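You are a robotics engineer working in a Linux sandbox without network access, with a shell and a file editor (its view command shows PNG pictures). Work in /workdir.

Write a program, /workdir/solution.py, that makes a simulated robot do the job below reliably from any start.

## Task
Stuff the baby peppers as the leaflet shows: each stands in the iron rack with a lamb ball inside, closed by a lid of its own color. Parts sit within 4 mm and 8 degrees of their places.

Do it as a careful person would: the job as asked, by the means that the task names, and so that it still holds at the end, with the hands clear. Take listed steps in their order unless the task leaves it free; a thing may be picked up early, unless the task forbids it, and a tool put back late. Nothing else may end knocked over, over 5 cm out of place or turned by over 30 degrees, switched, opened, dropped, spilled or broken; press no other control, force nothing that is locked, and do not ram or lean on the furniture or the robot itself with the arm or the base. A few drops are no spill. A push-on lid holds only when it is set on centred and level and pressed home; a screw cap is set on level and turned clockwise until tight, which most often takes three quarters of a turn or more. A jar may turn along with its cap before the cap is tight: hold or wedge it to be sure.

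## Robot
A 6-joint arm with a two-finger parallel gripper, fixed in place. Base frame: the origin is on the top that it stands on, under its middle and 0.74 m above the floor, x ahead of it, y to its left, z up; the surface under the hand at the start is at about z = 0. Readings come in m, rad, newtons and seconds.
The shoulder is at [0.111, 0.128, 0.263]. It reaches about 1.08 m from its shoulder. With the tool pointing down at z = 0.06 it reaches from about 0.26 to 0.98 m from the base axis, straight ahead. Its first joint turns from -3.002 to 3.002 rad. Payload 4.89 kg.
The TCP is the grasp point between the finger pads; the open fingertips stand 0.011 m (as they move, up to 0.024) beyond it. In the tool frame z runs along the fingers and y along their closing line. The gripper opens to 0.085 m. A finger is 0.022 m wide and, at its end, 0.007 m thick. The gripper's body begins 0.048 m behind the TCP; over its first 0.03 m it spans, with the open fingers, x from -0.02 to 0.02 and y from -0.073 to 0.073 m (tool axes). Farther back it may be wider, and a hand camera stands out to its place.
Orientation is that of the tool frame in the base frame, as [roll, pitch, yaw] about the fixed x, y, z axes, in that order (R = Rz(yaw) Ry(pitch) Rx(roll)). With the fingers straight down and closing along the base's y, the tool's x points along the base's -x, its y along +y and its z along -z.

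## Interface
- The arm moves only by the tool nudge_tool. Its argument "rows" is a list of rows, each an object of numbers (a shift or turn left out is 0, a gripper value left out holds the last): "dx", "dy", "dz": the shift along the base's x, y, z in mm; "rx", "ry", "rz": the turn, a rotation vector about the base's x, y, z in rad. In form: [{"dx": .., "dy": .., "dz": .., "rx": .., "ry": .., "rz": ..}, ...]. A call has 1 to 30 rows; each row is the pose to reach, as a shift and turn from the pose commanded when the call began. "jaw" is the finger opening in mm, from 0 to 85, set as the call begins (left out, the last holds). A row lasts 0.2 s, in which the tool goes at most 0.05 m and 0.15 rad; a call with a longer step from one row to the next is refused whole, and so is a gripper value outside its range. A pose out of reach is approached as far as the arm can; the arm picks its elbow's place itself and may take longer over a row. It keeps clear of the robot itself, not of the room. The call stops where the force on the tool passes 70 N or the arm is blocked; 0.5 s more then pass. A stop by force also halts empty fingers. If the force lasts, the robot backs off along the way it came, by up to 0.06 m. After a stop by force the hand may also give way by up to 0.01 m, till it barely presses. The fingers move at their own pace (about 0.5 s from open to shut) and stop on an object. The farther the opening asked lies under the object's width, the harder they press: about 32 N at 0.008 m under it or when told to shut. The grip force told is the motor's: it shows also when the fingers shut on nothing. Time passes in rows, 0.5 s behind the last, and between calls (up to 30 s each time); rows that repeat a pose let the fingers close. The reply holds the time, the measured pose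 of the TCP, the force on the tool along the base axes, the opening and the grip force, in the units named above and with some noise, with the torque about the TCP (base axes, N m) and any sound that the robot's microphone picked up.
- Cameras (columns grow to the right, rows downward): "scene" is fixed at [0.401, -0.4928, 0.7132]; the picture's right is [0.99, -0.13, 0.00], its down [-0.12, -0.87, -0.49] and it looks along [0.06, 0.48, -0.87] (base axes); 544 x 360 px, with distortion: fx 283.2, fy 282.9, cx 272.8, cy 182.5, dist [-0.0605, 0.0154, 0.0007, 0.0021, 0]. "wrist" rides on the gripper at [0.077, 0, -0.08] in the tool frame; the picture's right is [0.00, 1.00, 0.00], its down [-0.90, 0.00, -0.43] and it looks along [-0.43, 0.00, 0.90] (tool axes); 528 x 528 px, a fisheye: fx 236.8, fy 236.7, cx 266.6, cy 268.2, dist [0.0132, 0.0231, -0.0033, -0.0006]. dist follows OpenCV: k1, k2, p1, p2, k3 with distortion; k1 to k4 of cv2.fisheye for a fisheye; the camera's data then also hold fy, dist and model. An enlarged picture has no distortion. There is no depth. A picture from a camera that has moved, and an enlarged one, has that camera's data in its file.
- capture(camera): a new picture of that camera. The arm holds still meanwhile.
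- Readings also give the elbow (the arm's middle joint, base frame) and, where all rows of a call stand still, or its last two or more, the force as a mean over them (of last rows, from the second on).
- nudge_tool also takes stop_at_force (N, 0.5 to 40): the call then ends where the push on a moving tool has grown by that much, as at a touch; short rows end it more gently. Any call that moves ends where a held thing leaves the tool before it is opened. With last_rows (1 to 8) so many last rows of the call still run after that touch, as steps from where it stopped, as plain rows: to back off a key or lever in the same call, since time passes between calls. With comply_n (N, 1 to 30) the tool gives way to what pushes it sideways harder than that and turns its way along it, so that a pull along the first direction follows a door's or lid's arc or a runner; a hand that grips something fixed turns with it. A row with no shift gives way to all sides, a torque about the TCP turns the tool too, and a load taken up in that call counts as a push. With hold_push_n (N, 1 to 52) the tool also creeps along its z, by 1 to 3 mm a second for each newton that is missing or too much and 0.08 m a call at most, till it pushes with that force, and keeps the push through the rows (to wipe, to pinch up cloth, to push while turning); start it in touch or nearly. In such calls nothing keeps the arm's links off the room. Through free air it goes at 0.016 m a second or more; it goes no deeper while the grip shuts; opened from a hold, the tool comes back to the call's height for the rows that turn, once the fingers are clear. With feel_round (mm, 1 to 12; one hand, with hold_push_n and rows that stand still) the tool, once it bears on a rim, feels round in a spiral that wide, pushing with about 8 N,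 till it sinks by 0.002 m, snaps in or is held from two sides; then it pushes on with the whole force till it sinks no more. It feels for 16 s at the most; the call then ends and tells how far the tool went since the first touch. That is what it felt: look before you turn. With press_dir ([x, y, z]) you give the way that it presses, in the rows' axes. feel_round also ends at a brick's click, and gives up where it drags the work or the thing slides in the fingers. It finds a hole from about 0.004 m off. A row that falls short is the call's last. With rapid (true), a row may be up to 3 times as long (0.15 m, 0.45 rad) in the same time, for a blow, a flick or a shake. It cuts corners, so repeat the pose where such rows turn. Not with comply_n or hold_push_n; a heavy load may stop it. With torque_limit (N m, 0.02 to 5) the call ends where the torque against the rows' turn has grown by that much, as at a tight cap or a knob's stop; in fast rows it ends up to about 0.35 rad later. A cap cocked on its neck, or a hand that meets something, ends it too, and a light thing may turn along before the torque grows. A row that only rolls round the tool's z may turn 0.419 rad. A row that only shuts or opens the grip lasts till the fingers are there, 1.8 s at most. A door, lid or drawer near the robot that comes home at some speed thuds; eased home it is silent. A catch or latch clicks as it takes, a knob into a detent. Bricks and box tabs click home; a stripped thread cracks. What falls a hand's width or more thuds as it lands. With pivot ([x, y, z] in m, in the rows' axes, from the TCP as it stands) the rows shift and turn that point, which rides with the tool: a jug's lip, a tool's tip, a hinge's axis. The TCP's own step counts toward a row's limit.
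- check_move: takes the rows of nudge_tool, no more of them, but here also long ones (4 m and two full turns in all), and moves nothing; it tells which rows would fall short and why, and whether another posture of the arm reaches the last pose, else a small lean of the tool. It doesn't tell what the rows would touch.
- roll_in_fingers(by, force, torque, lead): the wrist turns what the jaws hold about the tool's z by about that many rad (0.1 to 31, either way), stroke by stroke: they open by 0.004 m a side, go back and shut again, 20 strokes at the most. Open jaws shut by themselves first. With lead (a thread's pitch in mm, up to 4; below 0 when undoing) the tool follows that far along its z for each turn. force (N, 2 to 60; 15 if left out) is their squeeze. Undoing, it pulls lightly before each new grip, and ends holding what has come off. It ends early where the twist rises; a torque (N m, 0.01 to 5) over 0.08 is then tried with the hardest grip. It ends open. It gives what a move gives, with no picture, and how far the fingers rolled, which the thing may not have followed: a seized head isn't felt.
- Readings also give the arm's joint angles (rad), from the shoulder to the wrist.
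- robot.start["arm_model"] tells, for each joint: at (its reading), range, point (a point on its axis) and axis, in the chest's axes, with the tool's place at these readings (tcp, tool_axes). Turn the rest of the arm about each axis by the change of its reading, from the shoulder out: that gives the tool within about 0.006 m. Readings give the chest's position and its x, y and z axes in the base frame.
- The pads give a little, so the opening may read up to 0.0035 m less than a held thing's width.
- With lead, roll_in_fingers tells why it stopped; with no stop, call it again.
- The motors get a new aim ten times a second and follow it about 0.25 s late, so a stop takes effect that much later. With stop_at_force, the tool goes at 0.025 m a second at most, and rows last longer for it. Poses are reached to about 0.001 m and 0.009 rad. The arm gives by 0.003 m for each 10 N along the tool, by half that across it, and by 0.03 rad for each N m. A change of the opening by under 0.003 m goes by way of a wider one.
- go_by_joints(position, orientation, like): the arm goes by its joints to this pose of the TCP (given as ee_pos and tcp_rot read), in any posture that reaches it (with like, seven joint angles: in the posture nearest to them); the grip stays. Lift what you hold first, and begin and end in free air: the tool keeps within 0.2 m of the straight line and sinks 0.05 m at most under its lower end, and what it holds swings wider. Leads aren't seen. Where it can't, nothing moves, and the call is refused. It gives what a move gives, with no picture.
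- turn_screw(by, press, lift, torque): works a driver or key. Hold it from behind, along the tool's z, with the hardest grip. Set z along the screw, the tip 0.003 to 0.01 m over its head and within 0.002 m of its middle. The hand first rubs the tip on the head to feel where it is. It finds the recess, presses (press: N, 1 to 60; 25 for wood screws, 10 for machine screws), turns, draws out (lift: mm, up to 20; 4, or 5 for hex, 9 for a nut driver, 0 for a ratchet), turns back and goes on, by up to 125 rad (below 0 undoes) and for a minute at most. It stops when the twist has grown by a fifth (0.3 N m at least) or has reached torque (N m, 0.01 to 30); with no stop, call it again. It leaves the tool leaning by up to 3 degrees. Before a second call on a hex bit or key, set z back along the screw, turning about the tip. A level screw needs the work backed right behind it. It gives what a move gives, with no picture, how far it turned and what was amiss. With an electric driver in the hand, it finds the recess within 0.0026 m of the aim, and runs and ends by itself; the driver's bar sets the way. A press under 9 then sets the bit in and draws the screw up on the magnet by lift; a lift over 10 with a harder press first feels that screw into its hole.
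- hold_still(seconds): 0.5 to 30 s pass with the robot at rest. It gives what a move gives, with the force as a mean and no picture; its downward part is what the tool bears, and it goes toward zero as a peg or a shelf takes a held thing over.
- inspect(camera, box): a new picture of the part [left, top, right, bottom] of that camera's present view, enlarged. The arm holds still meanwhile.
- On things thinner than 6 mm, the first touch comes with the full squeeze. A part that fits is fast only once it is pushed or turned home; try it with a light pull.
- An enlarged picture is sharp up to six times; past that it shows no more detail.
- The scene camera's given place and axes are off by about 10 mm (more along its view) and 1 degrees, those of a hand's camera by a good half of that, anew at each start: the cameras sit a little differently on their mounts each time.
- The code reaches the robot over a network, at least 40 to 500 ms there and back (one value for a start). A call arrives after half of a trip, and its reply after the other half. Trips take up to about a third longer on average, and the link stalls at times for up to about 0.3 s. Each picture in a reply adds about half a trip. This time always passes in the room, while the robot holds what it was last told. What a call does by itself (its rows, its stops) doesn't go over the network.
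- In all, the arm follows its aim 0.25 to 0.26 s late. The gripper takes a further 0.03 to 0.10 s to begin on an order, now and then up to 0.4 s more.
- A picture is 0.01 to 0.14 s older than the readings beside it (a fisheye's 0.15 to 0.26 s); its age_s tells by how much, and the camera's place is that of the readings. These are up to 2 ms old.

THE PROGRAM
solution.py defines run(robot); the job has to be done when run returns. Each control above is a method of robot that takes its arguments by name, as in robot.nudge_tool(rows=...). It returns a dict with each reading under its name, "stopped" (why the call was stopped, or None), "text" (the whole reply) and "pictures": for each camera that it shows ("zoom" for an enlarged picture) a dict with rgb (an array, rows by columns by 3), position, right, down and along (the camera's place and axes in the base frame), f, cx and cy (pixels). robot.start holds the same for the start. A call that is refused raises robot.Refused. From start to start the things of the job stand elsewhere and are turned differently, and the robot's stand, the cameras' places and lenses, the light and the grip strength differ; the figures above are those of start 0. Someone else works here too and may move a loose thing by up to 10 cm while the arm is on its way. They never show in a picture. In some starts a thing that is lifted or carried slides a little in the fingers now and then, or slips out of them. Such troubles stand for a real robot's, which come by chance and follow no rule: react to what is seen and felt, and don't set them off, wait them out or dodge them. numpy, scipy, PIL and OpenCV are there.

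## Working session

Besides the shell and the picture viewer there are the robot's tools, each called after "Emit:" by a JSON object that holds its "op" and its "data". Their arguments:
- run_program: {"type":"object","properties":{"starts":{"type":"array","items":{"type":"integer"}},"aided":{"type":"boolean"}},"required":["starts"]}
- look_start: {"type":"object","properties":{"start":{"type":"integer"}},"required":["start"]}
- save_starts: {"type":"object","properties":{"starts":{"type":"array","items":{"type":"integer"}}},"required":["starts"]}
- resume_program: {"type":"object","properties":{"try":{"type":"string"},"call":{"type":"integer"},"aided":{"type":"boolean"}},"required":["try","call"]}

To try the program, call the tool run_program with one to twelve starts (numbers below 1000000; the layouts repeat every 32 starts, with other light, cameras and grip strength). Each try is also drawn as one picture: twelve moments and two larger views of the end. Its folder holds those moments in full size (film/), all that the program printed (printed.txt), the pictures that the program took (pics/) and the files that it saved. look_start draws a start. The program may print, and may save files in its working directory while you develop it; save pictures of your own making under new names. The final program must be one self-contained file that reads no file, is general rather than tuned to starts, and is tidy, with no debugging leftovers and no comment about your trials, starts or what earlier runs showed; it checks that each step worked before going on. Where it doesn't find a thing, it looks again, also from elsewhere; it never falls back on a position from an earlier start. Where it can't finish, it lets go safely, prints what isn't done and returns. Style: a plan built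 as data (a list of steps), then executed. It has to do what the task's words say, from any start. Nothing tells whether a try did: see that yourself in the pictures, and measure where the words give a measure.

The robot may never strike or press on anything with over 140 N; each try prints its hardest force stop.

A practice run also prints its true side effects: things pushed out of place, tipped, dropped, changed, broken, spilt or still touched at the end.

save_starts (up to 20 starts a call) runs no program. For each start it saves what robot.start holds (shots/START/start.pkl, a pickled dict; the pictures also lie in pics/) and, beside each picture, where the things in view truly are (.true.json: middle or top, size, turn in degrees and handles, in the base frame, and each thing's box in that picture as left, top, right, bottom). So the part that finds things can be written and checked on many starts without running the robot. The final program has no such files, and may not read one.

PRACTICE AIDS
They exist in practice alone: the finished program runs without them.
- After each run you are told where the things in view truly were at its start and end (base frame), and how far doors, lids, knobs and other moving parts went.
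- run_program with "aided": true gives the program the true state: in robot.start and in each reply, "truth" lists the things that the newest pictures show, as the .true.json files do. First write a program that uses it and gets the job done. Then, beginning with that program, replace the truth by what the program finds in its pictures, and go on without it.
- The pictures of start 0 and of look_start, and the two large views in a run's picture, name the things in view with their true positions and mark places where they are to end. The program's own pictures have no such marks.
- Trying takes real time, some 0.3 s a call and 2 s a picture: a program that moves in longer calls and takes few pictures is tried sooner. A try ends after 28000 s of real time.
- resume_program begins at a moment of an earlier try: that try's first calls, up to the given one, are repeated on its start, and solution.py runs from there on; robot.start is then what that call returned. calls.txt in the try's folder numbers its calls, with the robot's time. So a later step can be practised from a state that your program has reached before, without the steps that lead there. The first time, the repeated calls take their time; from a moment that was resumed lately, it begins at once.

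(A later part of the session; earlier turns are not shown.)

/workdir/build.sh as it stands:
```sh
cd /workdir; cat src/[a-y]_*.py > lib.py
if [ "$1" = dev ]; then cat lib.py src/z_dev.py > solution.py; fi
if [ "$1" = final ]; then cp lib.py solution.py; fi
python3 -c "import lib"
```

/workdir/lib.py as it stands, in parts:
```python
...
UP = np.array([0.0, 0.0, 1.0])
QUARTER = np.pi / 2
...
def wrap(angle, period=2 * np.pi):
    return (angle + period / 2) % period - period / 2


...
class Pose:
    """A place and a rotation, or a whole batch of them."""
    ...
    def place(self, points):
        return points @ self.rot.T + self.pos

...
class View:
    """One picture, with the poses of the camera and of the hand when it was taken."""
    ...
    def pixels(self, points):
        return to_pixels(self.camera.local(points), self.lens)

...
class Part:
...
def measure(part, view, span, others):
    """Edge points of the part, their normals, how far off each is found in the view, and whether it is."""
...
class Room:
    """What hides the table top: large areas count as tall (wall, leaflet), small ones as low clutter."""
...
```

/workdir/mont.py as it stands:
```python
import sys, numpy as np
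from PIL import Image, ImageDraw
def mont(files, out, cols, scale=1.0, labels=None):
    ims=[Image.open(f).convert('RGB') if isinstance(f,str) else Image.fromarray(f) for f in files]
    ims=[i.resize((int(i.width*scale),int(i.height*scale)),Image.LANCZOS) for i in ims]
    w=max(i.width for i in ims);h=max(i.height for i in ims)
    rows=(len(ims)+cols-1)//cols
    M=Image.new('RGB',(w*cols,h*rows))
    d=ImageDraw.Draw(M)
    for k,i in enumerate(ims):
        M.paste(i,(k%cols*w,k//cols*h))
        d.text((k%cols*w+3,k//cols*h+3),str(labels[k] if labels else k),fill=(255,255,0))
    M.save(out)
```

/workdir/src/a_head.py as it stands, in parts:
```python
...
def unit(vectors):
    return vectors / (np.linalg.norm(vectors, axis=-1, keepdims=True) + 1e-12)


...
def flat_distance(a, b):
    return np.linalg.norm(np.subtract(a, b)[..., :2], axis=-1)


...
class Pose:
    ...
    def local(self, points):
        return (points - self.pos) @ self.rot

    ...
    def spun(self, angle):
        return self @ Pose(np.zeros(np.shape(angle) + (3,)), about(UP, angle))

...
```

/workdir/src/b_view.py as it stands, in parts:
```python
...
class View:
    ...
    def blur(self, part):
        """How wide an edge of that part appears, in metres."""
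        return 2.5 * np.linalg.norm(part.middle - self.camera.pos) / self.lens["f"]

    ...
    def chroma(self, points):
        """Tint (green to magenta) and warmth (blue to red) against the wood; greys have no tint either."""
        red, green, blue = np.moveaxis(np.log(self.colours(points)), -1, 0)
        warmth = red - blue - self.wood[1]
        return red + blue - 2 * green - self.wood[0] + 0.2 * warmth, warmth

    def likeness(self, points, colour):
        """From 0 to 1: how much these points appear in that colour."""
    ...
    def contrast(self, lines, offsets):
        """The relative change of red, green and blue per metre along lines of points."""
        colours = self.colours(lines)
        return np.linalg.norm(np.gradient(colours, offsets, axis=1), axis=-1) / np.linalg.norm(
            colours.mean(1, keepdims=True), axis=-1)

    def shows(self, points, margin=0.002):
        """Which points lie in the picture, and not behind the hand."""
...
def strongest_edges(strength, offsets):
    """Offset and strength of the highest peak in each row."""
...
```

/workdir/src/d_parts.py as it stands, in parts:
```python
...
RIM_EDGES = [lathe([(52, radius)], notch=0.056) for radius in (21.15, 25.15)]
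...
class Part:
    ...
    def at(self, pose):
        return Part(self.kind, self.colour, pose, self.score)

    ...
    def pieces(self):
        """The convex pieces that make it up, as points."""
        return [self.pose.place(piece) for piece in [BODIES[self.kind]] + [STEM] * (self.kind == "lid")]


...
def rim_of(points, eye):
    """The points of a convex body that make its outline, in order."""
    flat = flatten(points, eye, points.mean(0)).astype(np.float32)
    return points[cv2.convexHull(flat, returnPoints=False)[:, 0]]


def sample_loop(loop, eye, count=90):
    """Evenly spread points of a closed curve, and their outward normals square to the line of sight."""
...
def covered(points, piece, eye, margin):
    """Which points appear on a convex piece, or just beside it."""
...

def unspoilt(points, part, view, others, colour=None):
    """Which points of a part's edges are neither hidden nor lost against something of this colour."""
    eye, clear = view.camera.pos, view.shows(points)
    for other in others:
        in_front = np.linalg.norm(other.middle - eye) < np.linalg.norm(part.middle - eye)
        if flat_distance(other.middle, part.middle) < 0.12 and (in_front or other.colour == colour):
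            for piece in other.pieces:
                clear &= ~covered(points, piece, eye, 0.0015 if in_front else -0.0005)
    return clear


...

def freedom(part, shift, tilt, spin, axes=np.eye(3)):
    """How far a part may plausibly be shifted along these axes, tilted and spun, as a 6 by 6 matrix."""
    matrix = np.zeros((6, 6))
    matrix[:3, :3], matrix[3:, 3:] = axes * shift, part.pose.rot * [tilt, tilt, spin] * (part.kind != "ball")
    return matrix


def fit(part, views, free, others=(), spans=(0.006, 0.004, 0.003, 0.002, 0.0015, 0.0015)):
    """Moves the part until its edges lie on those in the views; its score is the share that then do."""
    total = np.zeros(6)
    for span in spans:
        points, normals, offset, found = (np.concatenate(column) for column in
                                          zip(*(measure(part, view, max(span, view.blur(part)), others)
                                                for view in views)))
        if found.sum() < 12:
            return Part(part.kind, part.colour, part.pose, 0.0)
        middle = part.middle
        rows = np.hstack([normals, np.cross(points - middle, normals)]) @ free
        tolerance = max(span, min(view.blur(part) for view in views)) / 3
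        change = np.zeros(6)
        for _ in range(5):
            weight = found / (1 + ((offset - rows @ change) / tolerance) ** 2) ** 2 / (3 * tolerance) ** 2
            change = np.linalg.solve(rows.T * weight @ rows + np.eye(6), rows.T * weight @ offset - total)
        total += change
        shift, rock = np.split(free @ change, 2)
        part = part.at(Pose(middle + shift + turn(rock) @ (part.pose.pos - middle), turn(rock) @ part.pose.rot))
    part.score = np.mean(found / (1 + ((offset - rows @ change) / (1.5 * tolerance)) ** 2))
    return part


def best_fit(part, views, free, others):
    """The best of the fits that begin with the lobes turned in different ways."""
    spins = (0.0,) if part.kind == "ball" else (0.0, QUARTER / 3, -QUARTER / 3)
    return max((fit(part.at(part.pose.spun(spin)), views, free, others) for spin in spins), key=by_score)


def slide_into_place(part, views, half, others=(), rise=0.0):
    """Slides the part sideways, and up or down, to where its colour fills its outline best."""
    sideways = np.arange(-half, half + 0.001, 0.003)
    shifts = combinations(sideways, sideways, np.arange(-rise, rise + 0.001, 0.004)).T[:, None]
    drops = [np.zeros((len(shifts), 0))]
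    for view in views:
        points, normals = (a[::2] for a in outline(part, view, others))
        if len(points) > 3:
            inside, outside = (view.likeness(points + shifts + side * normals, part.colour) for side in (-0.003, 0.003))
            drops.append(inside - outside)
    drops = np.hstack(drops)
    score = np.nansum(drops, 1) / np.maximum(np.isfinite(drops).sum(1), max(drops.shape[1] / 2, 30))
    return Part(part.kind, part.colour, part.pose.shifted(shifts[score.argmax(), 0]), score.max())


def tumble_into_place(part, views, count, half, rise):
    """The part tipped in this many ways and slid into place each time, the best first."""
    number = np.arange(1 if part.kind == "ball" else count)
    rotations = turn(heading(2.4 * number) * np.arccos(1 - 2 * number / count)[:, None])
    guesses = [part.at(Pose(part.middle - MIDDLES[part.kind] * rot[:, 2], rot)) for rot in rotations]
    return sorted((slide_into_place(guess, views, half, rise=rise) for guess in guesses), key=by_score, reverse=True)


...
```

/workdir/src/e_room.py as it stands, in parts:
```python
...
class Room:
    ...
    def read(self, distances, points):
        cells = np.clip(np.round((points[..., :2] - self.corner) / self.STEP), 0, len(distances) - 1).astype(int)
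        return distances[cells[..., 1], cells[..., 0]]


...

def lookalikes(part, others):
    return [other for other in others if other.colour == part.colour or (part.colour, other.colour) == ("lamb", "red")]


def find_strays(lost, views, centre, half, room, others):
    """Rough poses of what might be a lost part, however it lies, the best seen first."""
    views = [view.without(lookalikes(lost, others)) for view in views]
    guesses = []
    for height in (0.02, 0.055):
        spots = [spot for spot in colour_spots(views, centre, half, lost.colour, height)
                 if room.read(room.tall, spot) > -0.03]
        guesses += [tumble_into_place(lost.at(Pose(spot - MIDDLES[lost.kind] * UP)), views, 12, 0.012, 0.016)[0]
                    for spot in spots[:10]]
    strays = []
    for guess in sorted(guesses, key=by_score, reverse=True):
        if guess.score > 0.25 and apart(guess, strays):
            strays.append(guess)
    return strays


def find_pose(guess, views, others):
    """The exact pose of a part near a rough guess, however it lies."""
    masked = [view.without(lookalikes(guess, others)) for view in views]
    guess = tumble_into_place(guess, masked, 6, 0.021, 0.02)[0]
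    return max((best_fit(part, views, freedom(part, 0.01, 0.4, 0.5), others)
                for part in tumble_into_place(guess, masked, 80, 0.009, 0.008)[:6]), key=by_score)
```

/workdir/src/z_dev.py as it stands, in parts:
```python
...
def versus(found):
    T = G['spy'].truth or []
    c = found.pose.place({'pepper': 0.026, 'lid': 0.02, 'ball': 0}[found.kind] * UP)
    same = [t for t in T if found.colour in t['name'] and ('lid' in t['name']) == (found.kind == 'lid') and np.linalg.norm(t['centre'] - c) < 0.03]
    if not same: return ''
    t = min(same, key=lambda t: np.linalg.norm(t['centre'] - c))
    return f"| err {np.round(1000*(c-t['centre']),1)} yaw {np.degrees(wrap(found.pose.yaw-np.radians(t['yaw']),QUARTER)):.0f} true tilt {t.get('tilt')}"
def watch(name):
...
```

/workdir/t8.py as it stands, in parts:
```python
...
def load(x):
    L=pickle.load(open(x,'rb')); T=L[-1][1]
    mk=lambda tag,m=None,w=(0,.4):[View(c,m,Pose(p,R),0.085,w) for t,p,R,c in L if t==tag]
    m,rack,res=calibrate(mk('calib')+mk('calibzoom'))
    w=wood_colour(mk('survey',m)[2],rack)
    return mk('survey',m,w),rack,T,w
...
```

```bash
cd /workdir && grep -v '^$' runs/014_start52/printed.txt | grep -v 'pick_up/\|grasp cost 0' | sed 's/ at \[[^]]*\]//; s/put_down.best_fit/hand/; s/true tilt/tt/' | cut -c1-150 | awk '/lamb ball at hole/{f=1} f||/!!|\?\?|: /' | head -110
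```

```text
-- lamb ball at hole 1
   [127] hand lamb ball 0.76 moved [-0.3  0.6 -1. ] tilt 0 | err [-1.1  0.9  0.9] yaw 25 tt 1
   [127] sees_place/fit green pepper 0.83 moved [0.  0.5 0. ] tilt 0 | err [-0.5  0.8  0.3] yaw -1 tt 0
   [136] confirm/ball_share 0.92
-- lamb ball at hole 3
   [143] hand lamb ball 0.42 moved [-0.  -0.   0.6] tilt 0 | err [ 1.  -1.4 -2. ] yaw -45 tt 1
   [143] sees_place/fit red pepper 0.83 moved [-0.2  0.1 -0. ] tilt 1 
   [152] confirm/ball_share 0.94
-- lamb ball at hole 2
   [161] hand lamb ball 0.50 moved [-0.2  0.3  0.1] tilt 0 | err [-0.6  0.9 -2.1] yaw 33 tt 0
   [161] sees_place/fit yellow pepper 0.86 moved [-0.1  0.  -0. ] tilt 1 | err [ 0.3 -0.4 -0.5] yaw -0 tt 0
   [167] confirm/ball_share 0.91
-- lamb ball at hole 4
   [175] hand lamb ball 0.45 moved [-0.3  0.3  0.1] tilt 0 | err [ 2.  -1.2 -2. ] yaw -4 tt 1
   [175] sees_place/fit red pepper 0.81 moved [-0.1 -0.4 -0. ] tilt 1 | err [-0.   0.  -0.1] yaw -1 tt 0
   [184] confirm/ball_share 0.93
-- lamb ball at hole 6
   [193] hand lamb ball 0.63 moved [ 0.  -0.1  0. ] tilt 0 
   [193] sees_place/fit green pepper 0.81 moved [ 0.3  0.2 -0. ] tilt 0 | err [ 0.7  0.2 -0. ] yaw 0 tt 0
   [202] confirm/ball_share 0.91
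-- lamb ball at hole 5
   grasp cost 1.04 tilt 40 width 0.033
   [211] hand lamb ball 0.65 moved [ 0.4 -0.2  0.2] tilt 0 | err [-0.7  0.1 -2.2] yaw 22 tt 1
   [211] sees_place/fit yellow pepper 0.80 moved [-0.2 -0.1  0. ] tilt 1 | err [ 0.3  0.1 -0.6] yaw 1 tt 0
   [220] confirm/ball_share 0.95
-- red lid at hole 3
   [229] hand red lid 0.88 moved [ 0.3  0.1 -0.4] tilt 0 
   [229] sees_place/fit red pepper 0.78 moved [-0.   0.2  0. ] tilt 1 
   [236] confirm/best_fit red lid 0.87 moved [-0.2  1.4  0. ] tilt 1 
-- green lid at hole 6
   [245] hand green lid 0.95 moved [ 0.1  0.1 -0.4] tilt 1 | err [ 0.4 -0.2 -0.3] yaw 2 tt 1
   [245] sees_place/fit green pepper 0.78 moved [-0.7 -0.7 -0. ] tilt 0 | err [-0.1  0.5 -0. ] yaw 0 tt 0
   [252] confirm/best_fit green lid 0.95 moved [-1.5  0.4 -0. ] tilt 0 | err [ 0.5 -0.1 -0. ] yaw 1 tt 0
-- yellow lid at hole 2
   [260] hand yellow lid 0.80 moved [ 0.6 -0.4 -0.4] tilt 0 | err [ 0.  -0.6 -0.2] yaw -4 tt 1
   [260] sees_place/fit yellow pepper 0.75 moved [0.1 0.3 0. ] tilt 1 | err [ 0.4 -0.2 -0.5] yaw -0 tt 0
   [268] confirm/best_fit yellow lid 0.91 moved [-0.1  0.6 -0.3] tilt 0 | err [ 0.3  0.5 -0.3] yaw -0 tt 0
-- yellow lid at hole 5
   [276] hand yellow lid 0.77 moved [ 0.  -0.  -0.2] tilt 0 | err [ 0.4 -0.5  0.4] yaw -29 tt 0
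   [276] sees_place/fit yellow pepper 0.62 moved [0.7 0.1 0. ] tilt 1 | err [ 1.1 -0.8 -0.6] yaw 1 tt 0
   [285] confirm/best_fit yellow lid 0.86 moved [ 0.  -0.9 -0.4] tilt 1 | err [ 0.4 -0.6 -0.4] yaw -0 tt 0
yellow lid at hole 5: it does not sit right
   [287] confirm/best_fit yellow lid 0.87 moved [ 0.1 -0.8 -0.6] tilt 1 | err [ 0.4 -0.5 -0.6] yaw -0 tt 0
   [293] search/find_strays 0 
   [299] search/find_pose yellow lid 0.41 moved [ 16.5 -17.1  -4.6] tilt 84 | err [  0.8  -4.7 -24.5] yaw -22 tt 0
   [307] search/find_strays 0 
   [313] search/find_strays 0 
yellow lid at hole 5: it was not found
   [315] confirm/best_fit yellow lid 0.88 moved [ 0.2 -0.8 -0.4] tilt 1 | err [ 0.5 -0.5 -0.4] yaw -1 tt 0
   [321] search/find_strays 0 
   [327] search/find_pose yellow lid 0.21 moved [ 19.1 -27.4  -8.1] tilt 99 
   [335] search/find_strays 0 
   [341] search/find_strays 0 
yellow lid at hole 5: it was not found
   [343] confirm/best_fit yellow lid 0.89 moved [ 0.  -0.8 -0.3] tilt 1 | err [ 0.3 -0.5 -0.3] yaw 0 tt 0
   [349] search/find_strays 0 
   [355] search/find_pose yellow lid 0.00 moved [-22.2  -0.3  13.3] tilt 62 
   [363] search/find_strays 0 
   [369] search/find_strays 0 
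yellow lid at hole 5: it was not found
   [371] confirm/best_fit yellow lid 0.89 moved [-0.  -0.8 -0.4] tilt 1 | err [ 0.3 -0.6 -0.4] yaw 0 tt 0
   [377] search/find_strays 0 
   [383] search/find_pose yellow lid 0.16 moved [32.8 -8.1 23.3] tilt 137 
   [391] search/find_strays 0 
   [397] search/find_strays 0 
yellow lid at hole 5: it was not found
   [399] confirm/best_fit yellow lid 0.87 moved [ 0.1 -0.8 -0.3] tilt 1 | err [ 0.4 -0.6 -0.3] yaw 0 tt 0
   [405] search/find_strays 0 
   [411] search/find_pose yellow lid 0.25 moved [ 20.4 -16.   10.2] tilt 144 
   [419] search/find_strays 0 
   [425] search/find_strays 0 
yellow lid at hole 5: it was not found
   [427] confirm/best_fit yellow lid 0.88 moved [ 0.1 -0.7 -0.4] tilt 1 | err [ 0.4 -0.4 -0.4] yaw -0 tt 0
   [433] search/find_strays 0 
   [439] search/find_pose yellow lid 0.25 moved [ 20.5 -16.1  10.2] tilt 143 
   [447] search/find_strays 0 
   [453] search/find_strays 0 
yellow lid at hole 5: it was not found
   [455] confirm/best_fit yellow lid 0.88 moved [ 0.  -0.9 -0.3] tilt 1 | err [ 0.3 -0.6 -0.3] yaw -0 tt 0
   [461] search/find_strays 0 
   [467] search/find_pose yellow lid 0.00 moved [ 6.8 -8.9 -4. ] tilt 53 
   [475] search/find_strays 0 
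   [481] search/find_strays 0 
yellow lid at hole 5: it was not found
-- green lid at hole 1
   [488] hand green lid 0.96 moved [ 0.6 -0.2 -0.3] tilt 0 | err [ 0.2 -0.5  0.2] yaw -1 tt 0
   [488] sees_place/fit green pepper 0.72 moved [-0.5 -0.3 -0. ] tilt 0 | err [-1.   0.5  0.3] yaw 1 tt 0
   [496] confirm/best_fit green lid 0.88 moved [-0.9  0.3  0.2] tilt 0 | err [ 0.  -0.3  0.2] yaw -2 tt 0
-- red lid at hole 4
   [503] hand red lid 0.79 moved [ 0.2 -0.4 -0.6] tilt 0 | err [ 0.3 -0.4  0.3] yaw 0 tt 0
   [503] sees_place/fit red pepper 0.71 moved [ 0.1  0.5 -0. ] tilt 1 | err [ 0.1  0.5 -0.1] yaw -2 tt 0
   [511] confirm/best_fit red lid 0.89 moved [-1.4  1.4 -0.4] tilt 1 | err [-0.2  0.7 -0.4] yaw -1 tt 0
Not done: yellow lid at hole 5
calls 512 t 1065.6 real 683 cpu 35 fmax 2.9
```

```bash
cd /workdir && cat > off.py <<'E'
from lib import *
import lib,glob,pickle,time
from mont import mont
np.set_printoptions(precision=1,suppress=True,linewidth=190)
class Run:
    def __init__(s,d):
        s.name=d.split('/')[1]; s.log,s.pics=pickle.load(open(d.rstrip('/')+'/log.pkl','rb'))
    def pic(s,n):
        p=dict(s.pics[n]); p['rgb']=cv2.imdecode(p['jpg'],1)[...,::-1].copy(); return p
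    def un(s,x):
        if isinstance(x,tuple):
            if x[0]=='View': return View(s.pic(x[1]),s.un(x[2]),s.un(x[3]),x[4],x[5])
            if x[0]=='Part': return Part(x[1],x[2],s.un(x[3]),x[4])
            if x[0]=='Pose': return Pose(x[1],x[2])
            if x[0]=='Room':
                r=Room.__new__(Room); r.corner,r.tall,r.low=x[1],x[2].astype(float),x[3].astype(float); return r
        if isinstance(x,list): return [s.un(y) for y in x]
        return x
def calls(pattern,f,caller=None,test=None):
    for d in sorted(glob.glob(pattern)):
        try: r=Run(d)
        except FileNotFoundError: continue
        for e in r.log:
            if e['f']==f and caller in (None,e['caller']) and (test is None or test(e)):
                yield dict(run=r.name,call=e['call'],caller=e['caller'],args=r.un(e['args']),result=r.un(e['result']),truth=r.pics.get(e['call'],{}).get('truth') or [])
def centre(p): return p.pose.place({'pepper':0.026,'lid':0.02,'ball':0}[p.kind]*UP)
def match(p,T,r=0.012):
    same=[t for t in T if p.colour in t['name'] and ('lid' in t['name'])==(p.kind=='lid') and np.linalg.norm(t['centre']-centre(p))<r]
    return min(same,key=lambda t:np.linalg.norm(t['centre']-centre(p))) if same else None
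def err(p,t): return np.append(1000*(centre(p)-t['centre']),np.degrees(wrap(p.pose.yaw-np.radians(t['yaw']),QUARTER)))
def draw(p,v,others=(),size=320):
    im=cv2.resize(v.lens['rgb'],(size,size),interpolation=cv2.INTER_AREA); k=size/528
    pts,n,o,f=measure(p,v,0.0015,others)
    for q,ff in zip(v.pixels(pts),f): cv2.circle(im,(int(q[0]*k+.5),int(q[1]*k+.5)),1,(0,255,255) if ff else (255,0,255),-1)
    return im
E
cat > t11.py <<'E'
from off import *
E=[e for e in calls('runs/014*','best_fit','put_down',lambda e:e['args'][0][1]!='pepper')]
E=E[1:5]+E[6:]
mont([draw(e['result'],e['args'][1][0],e['args'][3]) for e in E],'v/a.png',5,1,['%s %.2f'%(e['call'],e['result'].score) for e in E])
E
python3 t11.py
```

```text
(no output)
```

View /workdir/v/a.png

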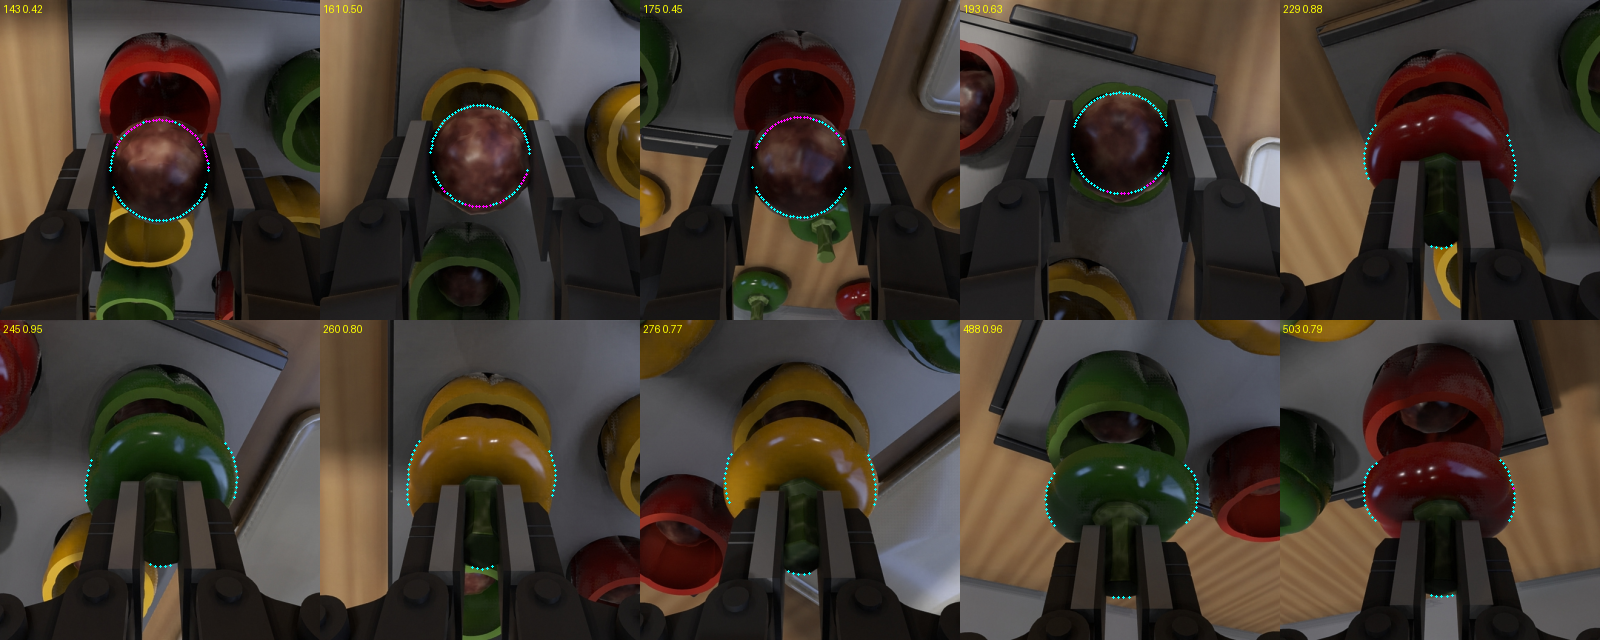

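```bash
cd /workdir && python3 - <<'E'
s=open('src/d_parts.py').read()
a=s.index('def unspoilt('); b=s.index('def freedom(')
s=s[:a]+'''def lookalikes(part, others):
    return [other for other in others if other.colour == part.colour or (part.colour, other.colour) == ("lamb", "red")]


def appear_on(points, parts, eye, margin):
    on = np.zeros(len(points), bool)
    for piece in (piece for part in parts for piece in part.pieces):
        on |= covered(points, piece, eye, margin)
    return on


def outline(part, view):
    """Points and normals of the outline of the part's body, without those at its stem or behind the hand."""
    eye = view.camera.pos
    body, *stems = part.pieces
    points, normals = sample_loop(rim_of(body, eye), eye)
    clear = view.shows(points)
    for stem in stems:
        clear &= ~covered(points, stem, eye, 0.0015)
    return points[clear], normals[clear]


def details(part, view):
    """Points and normals of the edges that show from close by: those of a pepper's rim or of a lid's stem."""
    eye = view.camera.pos
    facing = part.pose.rot[:, 2] @ unit(eye - part.pose.place(0.04 * UP))
    if part.kind == "ball" or view.blur(part) > 0.0015 or facing < (0.3 if part.kind == "pepper" else -0.2):
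        return np.zeros((2, 0, 3))
    if part.kind == "pepper":
        points, normals = np.hstack([sample_loop(part.pose.place(edge), eye, 64) for edge in RIM_EDGES])
    else:
        points, normals = sample_loop(rim_of(part.pieces[1], eye), eye, 40)
    clear = view.shows(points, 0.001) & (part.pose.local(points)[:, 2] > 0.022)
    return points[clear], normals[clear]


def colour_edges(part, view, points, normals, span):
    """How far out from each point the part's colour ends, and whether it does."""
    offsets = np.linspace(-span, span, 21)
    lines = points[:, None] + offsets[:, None] * normals[:, None]
    step = max(view.blur(part) / 2, span / 4) * normals[:, None]
    drop = view.likeness(lines - step, part.colour) - view.likeness(lines + step, part.colour)
    tint = view.chroma(lines)[0] * (1 if part.colour in ("red", "lamb") else -1)
    offset, strength = strongest_edges(drop * np.maximum(-np.gradient(tint, axis=1), 0) ** 0.5, offsets)
    return offset, (strength > 0) & (drop.max(1) > 0.3)


def contrast_edges(view, points, normals, span):
    """How far out from each point the sharpest edge of any colour lies, and whether there is one."""
    offsets = np.linspace(-span, span, 21)
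    lines = points[:, None] + offsets[:, None] * normals[:, None]
    offset, strength = strongest_edges(view.contrast(lines, offsets), offsets)
    return offset, strength > 100


def measure(part, view, span, others):
    """Edge points of the part, their normals, how far off each is found in the view, and whether it is."""
    eye, span = view.camera.pos, max(span, view.blur(part), 0.003 * (part.kind == "ball"))
    edges = outline(part, view), details(part, view)
    points, normals = np.hstack(edges)
    if not len(points):
        return points, normals, np.zeros(0), np.zeros(0, bool)
    others = [other for other in others if flat_distance(other.middle, part.middle) < 0.12]
    in_front = [other for other in others if np.linalg.norm(other.middle - eye) < np.linalg.norm(part.middle - eye)]
    by_colour = (np.arange(len(points)) < len(edges[0][0])) & ~appear_on(points, lookalikes(part, others), eye, -0.0005)
    offset, found = np.where(by_colour, colour_edges(part, view, points, normals, span),
                             contrast_edges(view, points, normals, min(span, 0.002)))
    clear = ~appear_on(points, in_front, eye, 0.0015)
    return points[clear], normals[clear], offset[clear], found[clear] > 0


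'''+s[b:]
s=s.replace('''        points, normals, offset, found = (np.concatenate(column) for column in
                                          zip(*(measure(part, view, max(span, view.blur(part)), others)
                                                for view in views)))
''','''        points, normals, offset, found = map(np.concatenate, zip(*(measure(part, view, span, others) for view in views)))
''')
s=s.replace("tolerance = max(span, min(view.blur(part) for view in views)) / 3","tolerance = max(span, 0.003 * (part.kind == \"ball\")) / 3")
s=s.replace("def slide_into_place(part, views, half, others=(), rise=0.0):","def slide_into_place(part, views, half, rise=0.0):")
s=s.replace("outline(part, view, others))","outline(part, view))")
s=s.replace("slide_into_place(guess, views, half, rise=rise)","slide_into_place(guess, views, half, rise)")
open('src/d_parts.py','w').write(s)
s=open('src/e_room.py').read()
a=s.index('def lookalikes('); b=s.index('def find_strays(')
s=s[:a]+s[b:]
open('src/e_room.py','w').write(s)
E
sh build.sh; cat > t11.py <<'E'
from off import *
import sys
R={}
for e in calls(sys.argv[1],'best_fit'):
    part,views,free,others=e['args']
    if e['call']>290 and e['call']<480: continue
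    p=best_fit(*e['args']); t=match(p,e['truth'])
    if t: R.setdefault((e['caller'],p.kind),[]).append(np.r_[err(p,t)*[1,1,1,p.kind!='ball'],np.degrees(p.pose.tilt),100*p.score])
    if e['caller']=='put_down' and p.kind=='lid': print(e['call'],[(round(q.score,2),round(np.degrees(wrap(q.pose.yaw-part.pose.yaw,QUARTER)))) for q in [fit(part.at(part.pose.spun(s)),views,free,others) for s in (0,.52,-.52)]])
for k,v in R.items():
    v=np.array(v); print(k,len(v),'mean',v.mean(0),'max',np.abs(v).max(0),'minscore',v[:,-1].min().round())
E
python3 t11.py 'runs/014*'
```

```text
229 [(np.float64(0.85), 2), (np.float64(0.71), 21), (np.float64(0.66), -23)]
245 [(np.float64(0.92), -1), (np.float64(0.64), 26), (np.float64(0.72), -23)]
260 [(np.float64(0.83), -1), (np.float64(0.54), 27), (np.float64(0.63), -23)]
276 [(np.float64(0.82), 1), (np.float64(0.71), 21), (np.float64(0.7), -27)]
488 [(np.float64(0.91), 5), (np.float64(0.85), 16), (np.float64(0.66), -29)]
503 [(np.float64(0.85), -4), (np.float64(0.64), 29), (np.float64(0.75), -19)]
('pick_up', 'pepper') 5 mean [ 0.3  0.2  0.  -0.2  0.  85.3] max [ 0.6  0.8  0.   1.1  0.  89.1] minscore 80.0
('put_down', 'pepper') 5 mean [ 0.2 -0.1  0.   0.1  0.5 87.5] max [ 0.5  0.4  0.2  3.4  0.8 89.8] minscore 83.0
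('confirm', 'pepper') 5 mean [ 0.2 -0.1 -0.2 -0.   0.6 92.6] max [ 0.6  0.7  0.6  0.6  1.1 94.5] minscore 89.0
('pick_up', 'ball') 5 mean [ 0.6  0.7 -1.2  0.   0.  85.8] max [ 1.6  1.2  2.   0.   0.  89.1] minscore 83.0
('put_down', 'ball') 5 mean [-0.2  0.1 -1.4  0.   0.3 78.6] max [ 1.4  0.9  2.3  0.   0.4 87. ] minscore 75.0
('pick_up', 'lid') 5 mean [ 0.2 -0.1 -0.  -1.5  0.  88. ] max [ 0.7  0.5  0.   3.7  0.  92.3] minscore 83.0
('put_down', 'lid') 5 mean [ 0.2 -0.3  0.   0.1  0.2 86.5] max [ 0.5  0.5  0.5  2.3  0.4 92. ] minscore 82.0
('confirm', 'lid') 6 mean [ 0.4 -0.  -0.5  0.1  0.5 77.5] max [ 0.8  0.6  1.4  2.5  0.8 79.6] minscore 75.0
```

```bash
cd /workdir; ls; ls src runs; wc -l src/*; cat build.sh sum.sh
```

```text
base.py
build.sh
lib.py
mont.py
off.py
pics
runs
shots
solution.py
src
start0
sum.sh
t1.py
t10.py
t11.py
t12.py
t2.py
t3.py
t4.py
t5.py
t6.py
t7.py
t8.py
t9.py
tr.py
v
runs:
002_start1
004_start5
005_start5
006_start5
007_start5
008_start10
009_start32
009_start33
009_start34
009_start35
009_start36
009_start37
009_start38
009_start39
009_start40
009_start41
009_start42
009_start43
010_start5
011_start5
012_start44
012_start45
012_start46
012_start47
012_start48
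012_start49
012_start50
012_start51
014_start52

src:
a_head.py
b_view.py
c_rack.py
d_parts.py
e_room.py
f_motion.py
g_job.py
z_dev.py
  117 src/a_head.py
  123 src/b_view.py
  112 src/c_rack.py
  228 src/d_parts.py
   83 src/e_room.py
  186 src/f_motion.py
  382 src/g_job.py
   76 src/z_dev.py
 1307 total
cd /workdir; cat src/[a-y]_*.py > lib.py
if [ "$1" = dev ]; then cat lib.py src/z_dev.py > solution.py; fi
if [ "$1" = final ]; then cp lib.py solution.py; fi
python3 -c "import lib"
for d in "$@"; do echo "== $d"; grep -v '^$' $d/printed.txt | grep -vE '^--|^   \[|^   grasp' | cut -c1-200 | head -${N:-14}; done
```

```bash
cd /workdir; cat src/a_head.py src/b_view.py src/c_rack.py
```

```text
"""Lamb stuffed peppers: six peppers go into the iron rack, then a ball into each, then a lid on each.

Everything is found with the hand's camera, whose mount is first calibrated on the rack's holes.
Lengths are in metres and angles in radians, in the robot's base frame unless said otherwise.
"""
import copy
import itertools
from dataclasses import dataclass, field

import cv2
import numpy as np
from scipy.optimize import least_squares
from scipy.spatial.transform import Rotation

# The leaflet's view from above, back row first. It reads the same after half a turn.
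LEAFLET = (("green", "yellow", "red"),
           ("red", "yellow", "green"))

HOLE_PITCH, HOLE_RADIUS = 0.078, 0.025
RACK_TOP, RACK_FLOOR, RACK_HALF = 0.030, 0.006, (0.135, 0.084)
HOLES = np.array([[(column - 1) * HOLE_PITCH, (0.5 - row) * HOLE_PITCH, RACK_TOP]
                  for row in range(2) for column in range(3)])
HOLE_COLOURS = [colour for row in LEAFLET for colour in row]
PEPPER_HEIGHT, PLUG_DEPTH, BALL_RADIUS = 0.052, 0.006, 0.0163

UP = np.array([0.0, 0.0, 1.0])
QUARTER = np.pi / 2


class Trouble(Exception):
    """A step did not work out."""


# ---------------------------------------------------------------- geometry

def unit(vectors):
    return vectors / (np.linalg.norm(vectors, axis=-1, keepdims=True) + 1e-12)


def heading(angle):
    return np.stack([np.cos(angle), np.sin(angle), np.zeros_like(angle)], -1)


def bearing(vector):
    return np.arctan2(vector[..., 1], vector[..., 0])


def wrap(angle, period=2 * np.pi):
    return (angle + period / 2) % period - period / 2


def turn(rotation_vector):
    return Rotation.from_rotvec(rotation_vector).as_matrix()


def flat_distance(a, b):
    return np.linalg.norm(np.subtract(a, b)[..., :2], axis=-1)


def about(axis, angle):
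    return turn(np.multiply.outer(angle, axis))


def combinations(*ranges):
    """Every combination of these values, as one array for each range."""
    return np.array(list(itertools.product(*ranges)), float).T


@dataclass
class Pose:
    """A place and a rotation, or a whole batch of them."""
    pos: np.ndarray
    rot: np.ndarray = field(default_factory=lambda: np.eye(3))

    def place(self, points):
        return points @ self.rot.T + self.pos

    def local(self, points):
        return (points - self.pos) @ self.rot

    def __matmul__(self, other):
        return Pose(self.pos + (self.rot @ other.pos[..., None])[..., 0], self.rot @ other.rot)

    def __getitem__(self, index):
        return Pose(self.pos[index], self.rot[index])

    def inverse(self):
        return Pose(-self.pos @ self.rot, self.rot.T)

    def shifted(self, shift):
        return Pose(self.pos + shift, self.rot)

    def spun(self, angle):
        return self @ Pose(np.zeros(np.shape(angle) + (3,)), about(UP, angle))

    def backed_off(self, distance):
        return self.shifted(-distance * self.rot[..., 2])

    @property
    def yaw(self):
        return bearing(self.rot[..., 0])

    @property
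    def tilt(self):
        return np.arccos(np.clip(self.rot[..., 2, 2], -1, 1))


def tool_rotation(yaw, lean=0.0):
    """Fingers down, the camera looking towards yaw; a positive lean points the fingers that way too."""
    return about(UP, yaw) @ about([0, 1, 0], np.pi - lean)


def tip_reach(gap):
    """How far the fingertips stand beyond the TCP at this opening."""
    link = 0.057
    return 0.024 - link + np.sqrt(link ** 2 - (gap / 2 - 0.005) ** 2)


# ---------------------------------------------------------------- pictures

def camera_pose(picture):
    axes = np.array([picture[name] for name in ("right", "down", "along")], float).T
    return Pose(np.array(picture["position"], float), Rotation.from_matrix(axes).as_matrix())


def to_pixels(points, lens):
    """Pixels of points given in the camera's axes."""
    x, y, z = np.moveaxis(points, -1, 0)
    if lens.get("model") == "fisheye":
        radius = np.hypot(x, y) + 1e-12
        angle = np.arctan2(radius, z)
        bent = angle * (1 + sum(k * np.minimum(angle, 1.6) ** (2 * n + 2) for n, k in enumerate(lens["dist"])))
        x, y = x * bent / radius, y * bent / radius
    else:
        x, y = x / np.maximum(z, 1e-3), y / np.maximum(z, 1e-3)
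        if "dist" in lens:
            square = np.minimum(x * x + y * y, 3.0)
            scale = 1 + lens["dist"][0] * square + lens["dist"][1] * square ** 2
            x, y = x * scale, y * scale
    return np.stack([lens["f"] * x + lens["cx"], lens.get("fy", lens["f"]) * y + lens["cy"]], -1) - 0.5


def ramp(value, low, high):
    return np.clip((value - low) / (high - low), 0, 1)


class View:
    """One picture, with the poses of the camera and of the hand when it was taken."""

    def __init__(self, picture, mount_error=None, tool=None, gap=0.085, wood=(0.0, 0.4)):
        self.lens, self.tool, self.gap, self.wood = picture, tool, gap, wood
        self.given = camera_pose(picture)
        self.camera = self.given @ mount_error if mount_error else self.given
        self.rgb = cv2.GaussianBlur(picture["rgb"].astype(np.float32), (0, 0), 0.6)

    def pixels(self, points):
        return to_pixels(self.camera.local(points), self.lens)

    def without(self, parts):
        """The same view with no colour at all where these parts appear."""
        view = copy.copy(self)
        view.rgb = self.rgb.copy()
        for piece in (piece for part in parts for piece in part.pieces):
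            if self.shows(piece).any():
                grown = piece + 0.003 * unit(piece - piece.mean(0))
                cv2.fillConvexPoly(view.rgb, cv2.convexHull(self.pixels(grown).round().astype(np.int32)), [np.nan] * 3)
        return view

    def blur(self, part):
        """How wide an edge of that part appears, in metres."""
        return 2.5 * np.linalg.norm(part.middle - self.camera.pos) / self.lens["f"]

    def colours(self, points):
        """Red, green and blue where these points appear, lifted a little to calm the noise in the dark."""
        pixels = self.pixels(points).astype(np.float32)
        grid = pixels.reshape(-1, pixels.shape[-2], 2)
        colours = cv2.remap(self.rgb, grid, None, cv2.INTER_LINEAR, borderMode=cv2.BORDER_REPLICATE)
        return colours.reshape(points.shape) + 8

    def chroma(self, points):
        """Tint (green to magenta) and warmth (blue to red) against the wood; greys have no tint either."""
        red, green, blue = np.moveaxis(np.log(self.colours(points)), -1, 0)
        warmth = red - blue - self.wood[1]
        return red + blue - 2 * green - self.wood[0] + 0.2 * warmth, warmth

    def likeness(self, points, colour):
        """From 0 to 1: how much these points appear in that colour."""
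        tint, warmth = self.chroma(points)
        if colour == "lamb":
            return ramp(tint, 0.08, 0.26) * ramp(tint + 0.3 * warmth, 1.1, 0.8)
        if colour == "red":
            return ramp(tint, 0.2, 0.6)
        yellowness = ramp(warmth + 0.75 * tint, -0.1, 0.1)
        return ramp(tint, -0.08, -0.36) * (yellowness if colour == "yellow" else 1 - yellowness)

    def wooden(self, points):
        tint, warmth = self.chroma(points)
        return (np.abs(tint) < 0.14) & (np.abs(warmth) < 0.27) & (self.colours(points).mean(-1) > 40)

    def contrast(self, lines, offsets):
        """The relative change of red, green and blue per metre along lines of points."""
        colours = self.colours(lines)
        return np.linalg.norm(np.gradient(colours, offsets, axis=1), axis=-1) / np.linalg.norm(
            colours.mean(1, keepdims=True), axis=-1)

    def shows(self, points, margin=0.002):
        """Which points lie in the picture, and not behind the hand."""
        pixels = self.pixels(points)
        height, width = self.rgb.shape[:2]
        shown = np.all((pixels > 1) & (pixels < [width - 2, height - 2]), -1)
        if self.lens.get("model") == "fisheye":
            shown &= np.linalg.norm(pixels - [width / 2, height / 2], axis=-1) < width * 0.52
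        if self.tool is None:
            return shown
        eye, target = self.tool.local(self.camera.pos), self.tool.local(points)
        tip, half = tip_reach(self.gap) + margin, self.gap / 2
        for face in (0.011, 0.0, -0.011):
            share = (eye[0] - face) / np.maximum(eye[0] - target[..., 0], 1e-6)
            y = np.abs(eye[1] + share * (target[..., 1] - eye[1]))
            z = eye[2] + share * (target[..., 2] - eye[2])
            outer = half + 0.012 + margin + np.maximum(tip - 0.02 - z, 0) * 1.5
            shown &= ~((share < 1) & (((z < tip) & (y > half - margin) & (y < outer)) | (z < -0.035)))
        return shown


def ground_grid(centre, half, step, height):
    """Points of a level square, as an image whose columns run along x and whose rows run along y."""
    ticks = np.arange(-half, half + step / 2, step)
    x, y = np.meshgrid(centre[0] + ticks, centre[1] + ticks)
    return np.dstack([x, y, np.full_like(x, height)])


def strongest_edges(strength, offsets):
    """Offset and strength of the highest peak in each row."""
    rows = np.arange(len(strength))
    best = strength[:, 1:-1].argmax(1) + 1
    before, peak, after = (strength[rows, best + shift] for shift in (-1, 0, 1))
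    between = np.clip(0.5 * (after - before) / (2 * peak - before - after + 1e-9), -0.5, 0.5)
    return offsets[best] + between * (offsets[1] - offsets[0]), peak * (peak >= np.maximum(before, after))


# ---------------------------------------------------------------- the rack

def search_rack(view, filled=()):
    """The best match of the rack's hole pattern in a view, and its score from 0 to 1."""
    step = 0.0025
    eye, sight = view.camera.pos, view.camera.rot[:, 2]
    grid = ground_grid(eye + sight * eye[2] / max(-sight[2], 0.5), min(0.5, 1.4 * eye[2]), step, RACK_TOP)
    shown = view.shows(grid)
    grey = cv2.GaussianBlur(np.log(view.colours(grid)).mean(-1), (0, 0), 0.7)
    slope = cv2.Sobel(grey, cv2.CV_32F, 1, 0) + 1j * cv2.Sobel(grey, cv2.CV_32F, 0, 1)
    direction = shown * slope ** 2 / (np.abs(slope) ** 2 + 0.1 ** 2)
    spokes = ground_grid((0, 0), 12 * step, step, 0)
    ring = np.maximum(1 - np.abs(flat_distance(spokes, 0) - HOLE_RADIUS) / step, 0)
    kernel = ring / ring.sum() * np.exp(2j * bearing(spokes))
    circles = cv2.filter2D(direction.real, -1, kernel.real) + cv2.filter2D(direction.imag, -1, kernel.imag)
    evidence = [circles] * len(HOLES)
    for hole in filled:
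        rims = view.likeness(grid + (RACK_FLOOR + PEPPER_HEIGHT - RACK_TOP) * UP, HOLE_COLOURS[hole]) * shown
        evidence[hole] = cv2.filter2D(rims, -1, ring / ring.sum())
    best = (-1.0, None)
    for yaw in np.radians(np.arange(0, 360 if filled else 180, 1.5)):
        shifts = np.round(HOLES @ about(UP, yaw).T / step).astype(int)
        score = sum(np.roll(image, (-dy, -dx), (0, 1)) for image, (dx, dy, _) in zip(evidence, shifts)) / len(HOLES)
        cell = np.unravel_index(score.argmax(), score.shape)
        if score[cell] > best[0]:
            best = (score[cell], Pose(grid[cell] * [1, 1, 0], about(UP, yaw)))
    return best[1], best[0]


def facing_like(rack, earlier):
    """The rack looks the same after half a turn: takes the way round that is nearer to an earlier pose."""
    return Pose(rack.pos, about(UP, earlier.yaw + wrap(rack.yaw - earlier.yaw, np.pi)))


def hole_edges(view, rack, holes, span):
    """Points on the holes' upper edges, with their holes' numbers. A hole's far wall blurs its edge there."""
    number, angle = (a.ravel() for a in np.meshgrid(holes, np.linspace(0, 2 * np.pi, 60, endpoint=False)))
    outward = heading(angle)
    points = rack.place(HOLES[number]) + HOLE_RADIUS * outward
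    offsets = np.linspace(-span, span, 25)
    lines = points[:, None] + offsets[:, None] * outward[:, None]
    offset, strength = strongest_edges(view.contrast(lines, offsets), offsets)
    near_side = np.sum(unit(view.camera.pos - points) * outward, -1) > -0.05
    usable = near_side & view.shows(points, 0.004)
    good = usable & (strength > 25)
    return (points + offset[:, None] * outward)[good], number[good], usable.sum()


def refine_rack(view, rack, holes):
    """Fits the rack to the edges of these holes. Gives its pose and the share of the edges that agree."""
    share = 0.0
    for span in (0.005, 0.002, 0.0015):
        points, number, sought = hole_edges(view, rack, holes, span)
        if len(points) < 12:
            return rack, 0.0

        def moved(change, rack=rack):
            return Pose(rack.pos + [change[0], change[1], 0], about(UP, change[2]) @ rack.rot)

        def misfit(change):
            radial = flat_distance(points, moved(change).place(HOLES[number])) - HOLE_RADIUS
            return np.append(radial, 0.02 * change[2])

        solution = least_squares(misfit, np.zeros(3), loss="cauchy", f_scale=span / 5, x_scale=(1, 1, 10))
        rack, share = moved(solution.x), np.sum(np.abs(solution.fun[:-1]) < 0.0006) / sought
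    return rack, share


def calibrate(views):
    """The error of the camera's mount and the rack's pose, from views of the empty rack from several sides."""
    sightings, rack = [], None
    for view in views:
        found, score = search_rack(view)
        if score < 0.35:
            continue
        rack = rack or found
        found = facing_like(found, rack)
        found, _ = refine_rack(view, found, range(len(HOLES)))
        points, number, _ = hole_edges(view, found, range(len(HOLES)), 0.003)
        sightings.append((view, view.camera.local(points), number))
    if len(sightings) < 3:
        raise Trouble("the rack shows in too few pictures")

    def unpack(x):
        return Pose(x[:3], turn(x[3:6])), Pose(rack.pos + [x[6], x[7], 0], about(UP, x[8]) @ rack.rot)

    def misfit(x):
        mount_error, pose = unpack(x)
        radial = []
        for view, rays, number in sightings:
            camera = view.given @ mount_error
            rays = rays @ camera.rot.T
            points = camera.pos + rays * ((RACK_TOP - camera.pos[2]) / rays[:, 2:])
            radial.append(flat_distance(points, pose.place(HOLES[number])) - HOLE_RADIUS)
        return np.concatenate(radial)

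    x = np.zeros(9)
    for scale in (0.002, 0.0002):
        x = least_squares(misfit, x, loss="cauchy", f_scale=scale, x_scale="jac").x
    return *unpack(x), np.median(np.abs(misfit(x)))


def wood_colour(view, rack):
    """The table's tint and warmth, from the wood beside the rack."""
    points = rack.place(ground_grid((0, 0), 0.22, 0.005, 0))
    red, green, blue = np.log(view.colours(points)[view.shows(points)]).T
    tint, warmth = red + blue - 2 * green, red - blue
    plain = np.abs(tint - np.median(tint)) < 0.2
    wood = plain & (warmth > np.percentile(warmth[plain], 90) - 0.25)
    return np.median(tint[wood]), np.median(warmth[wood])
```

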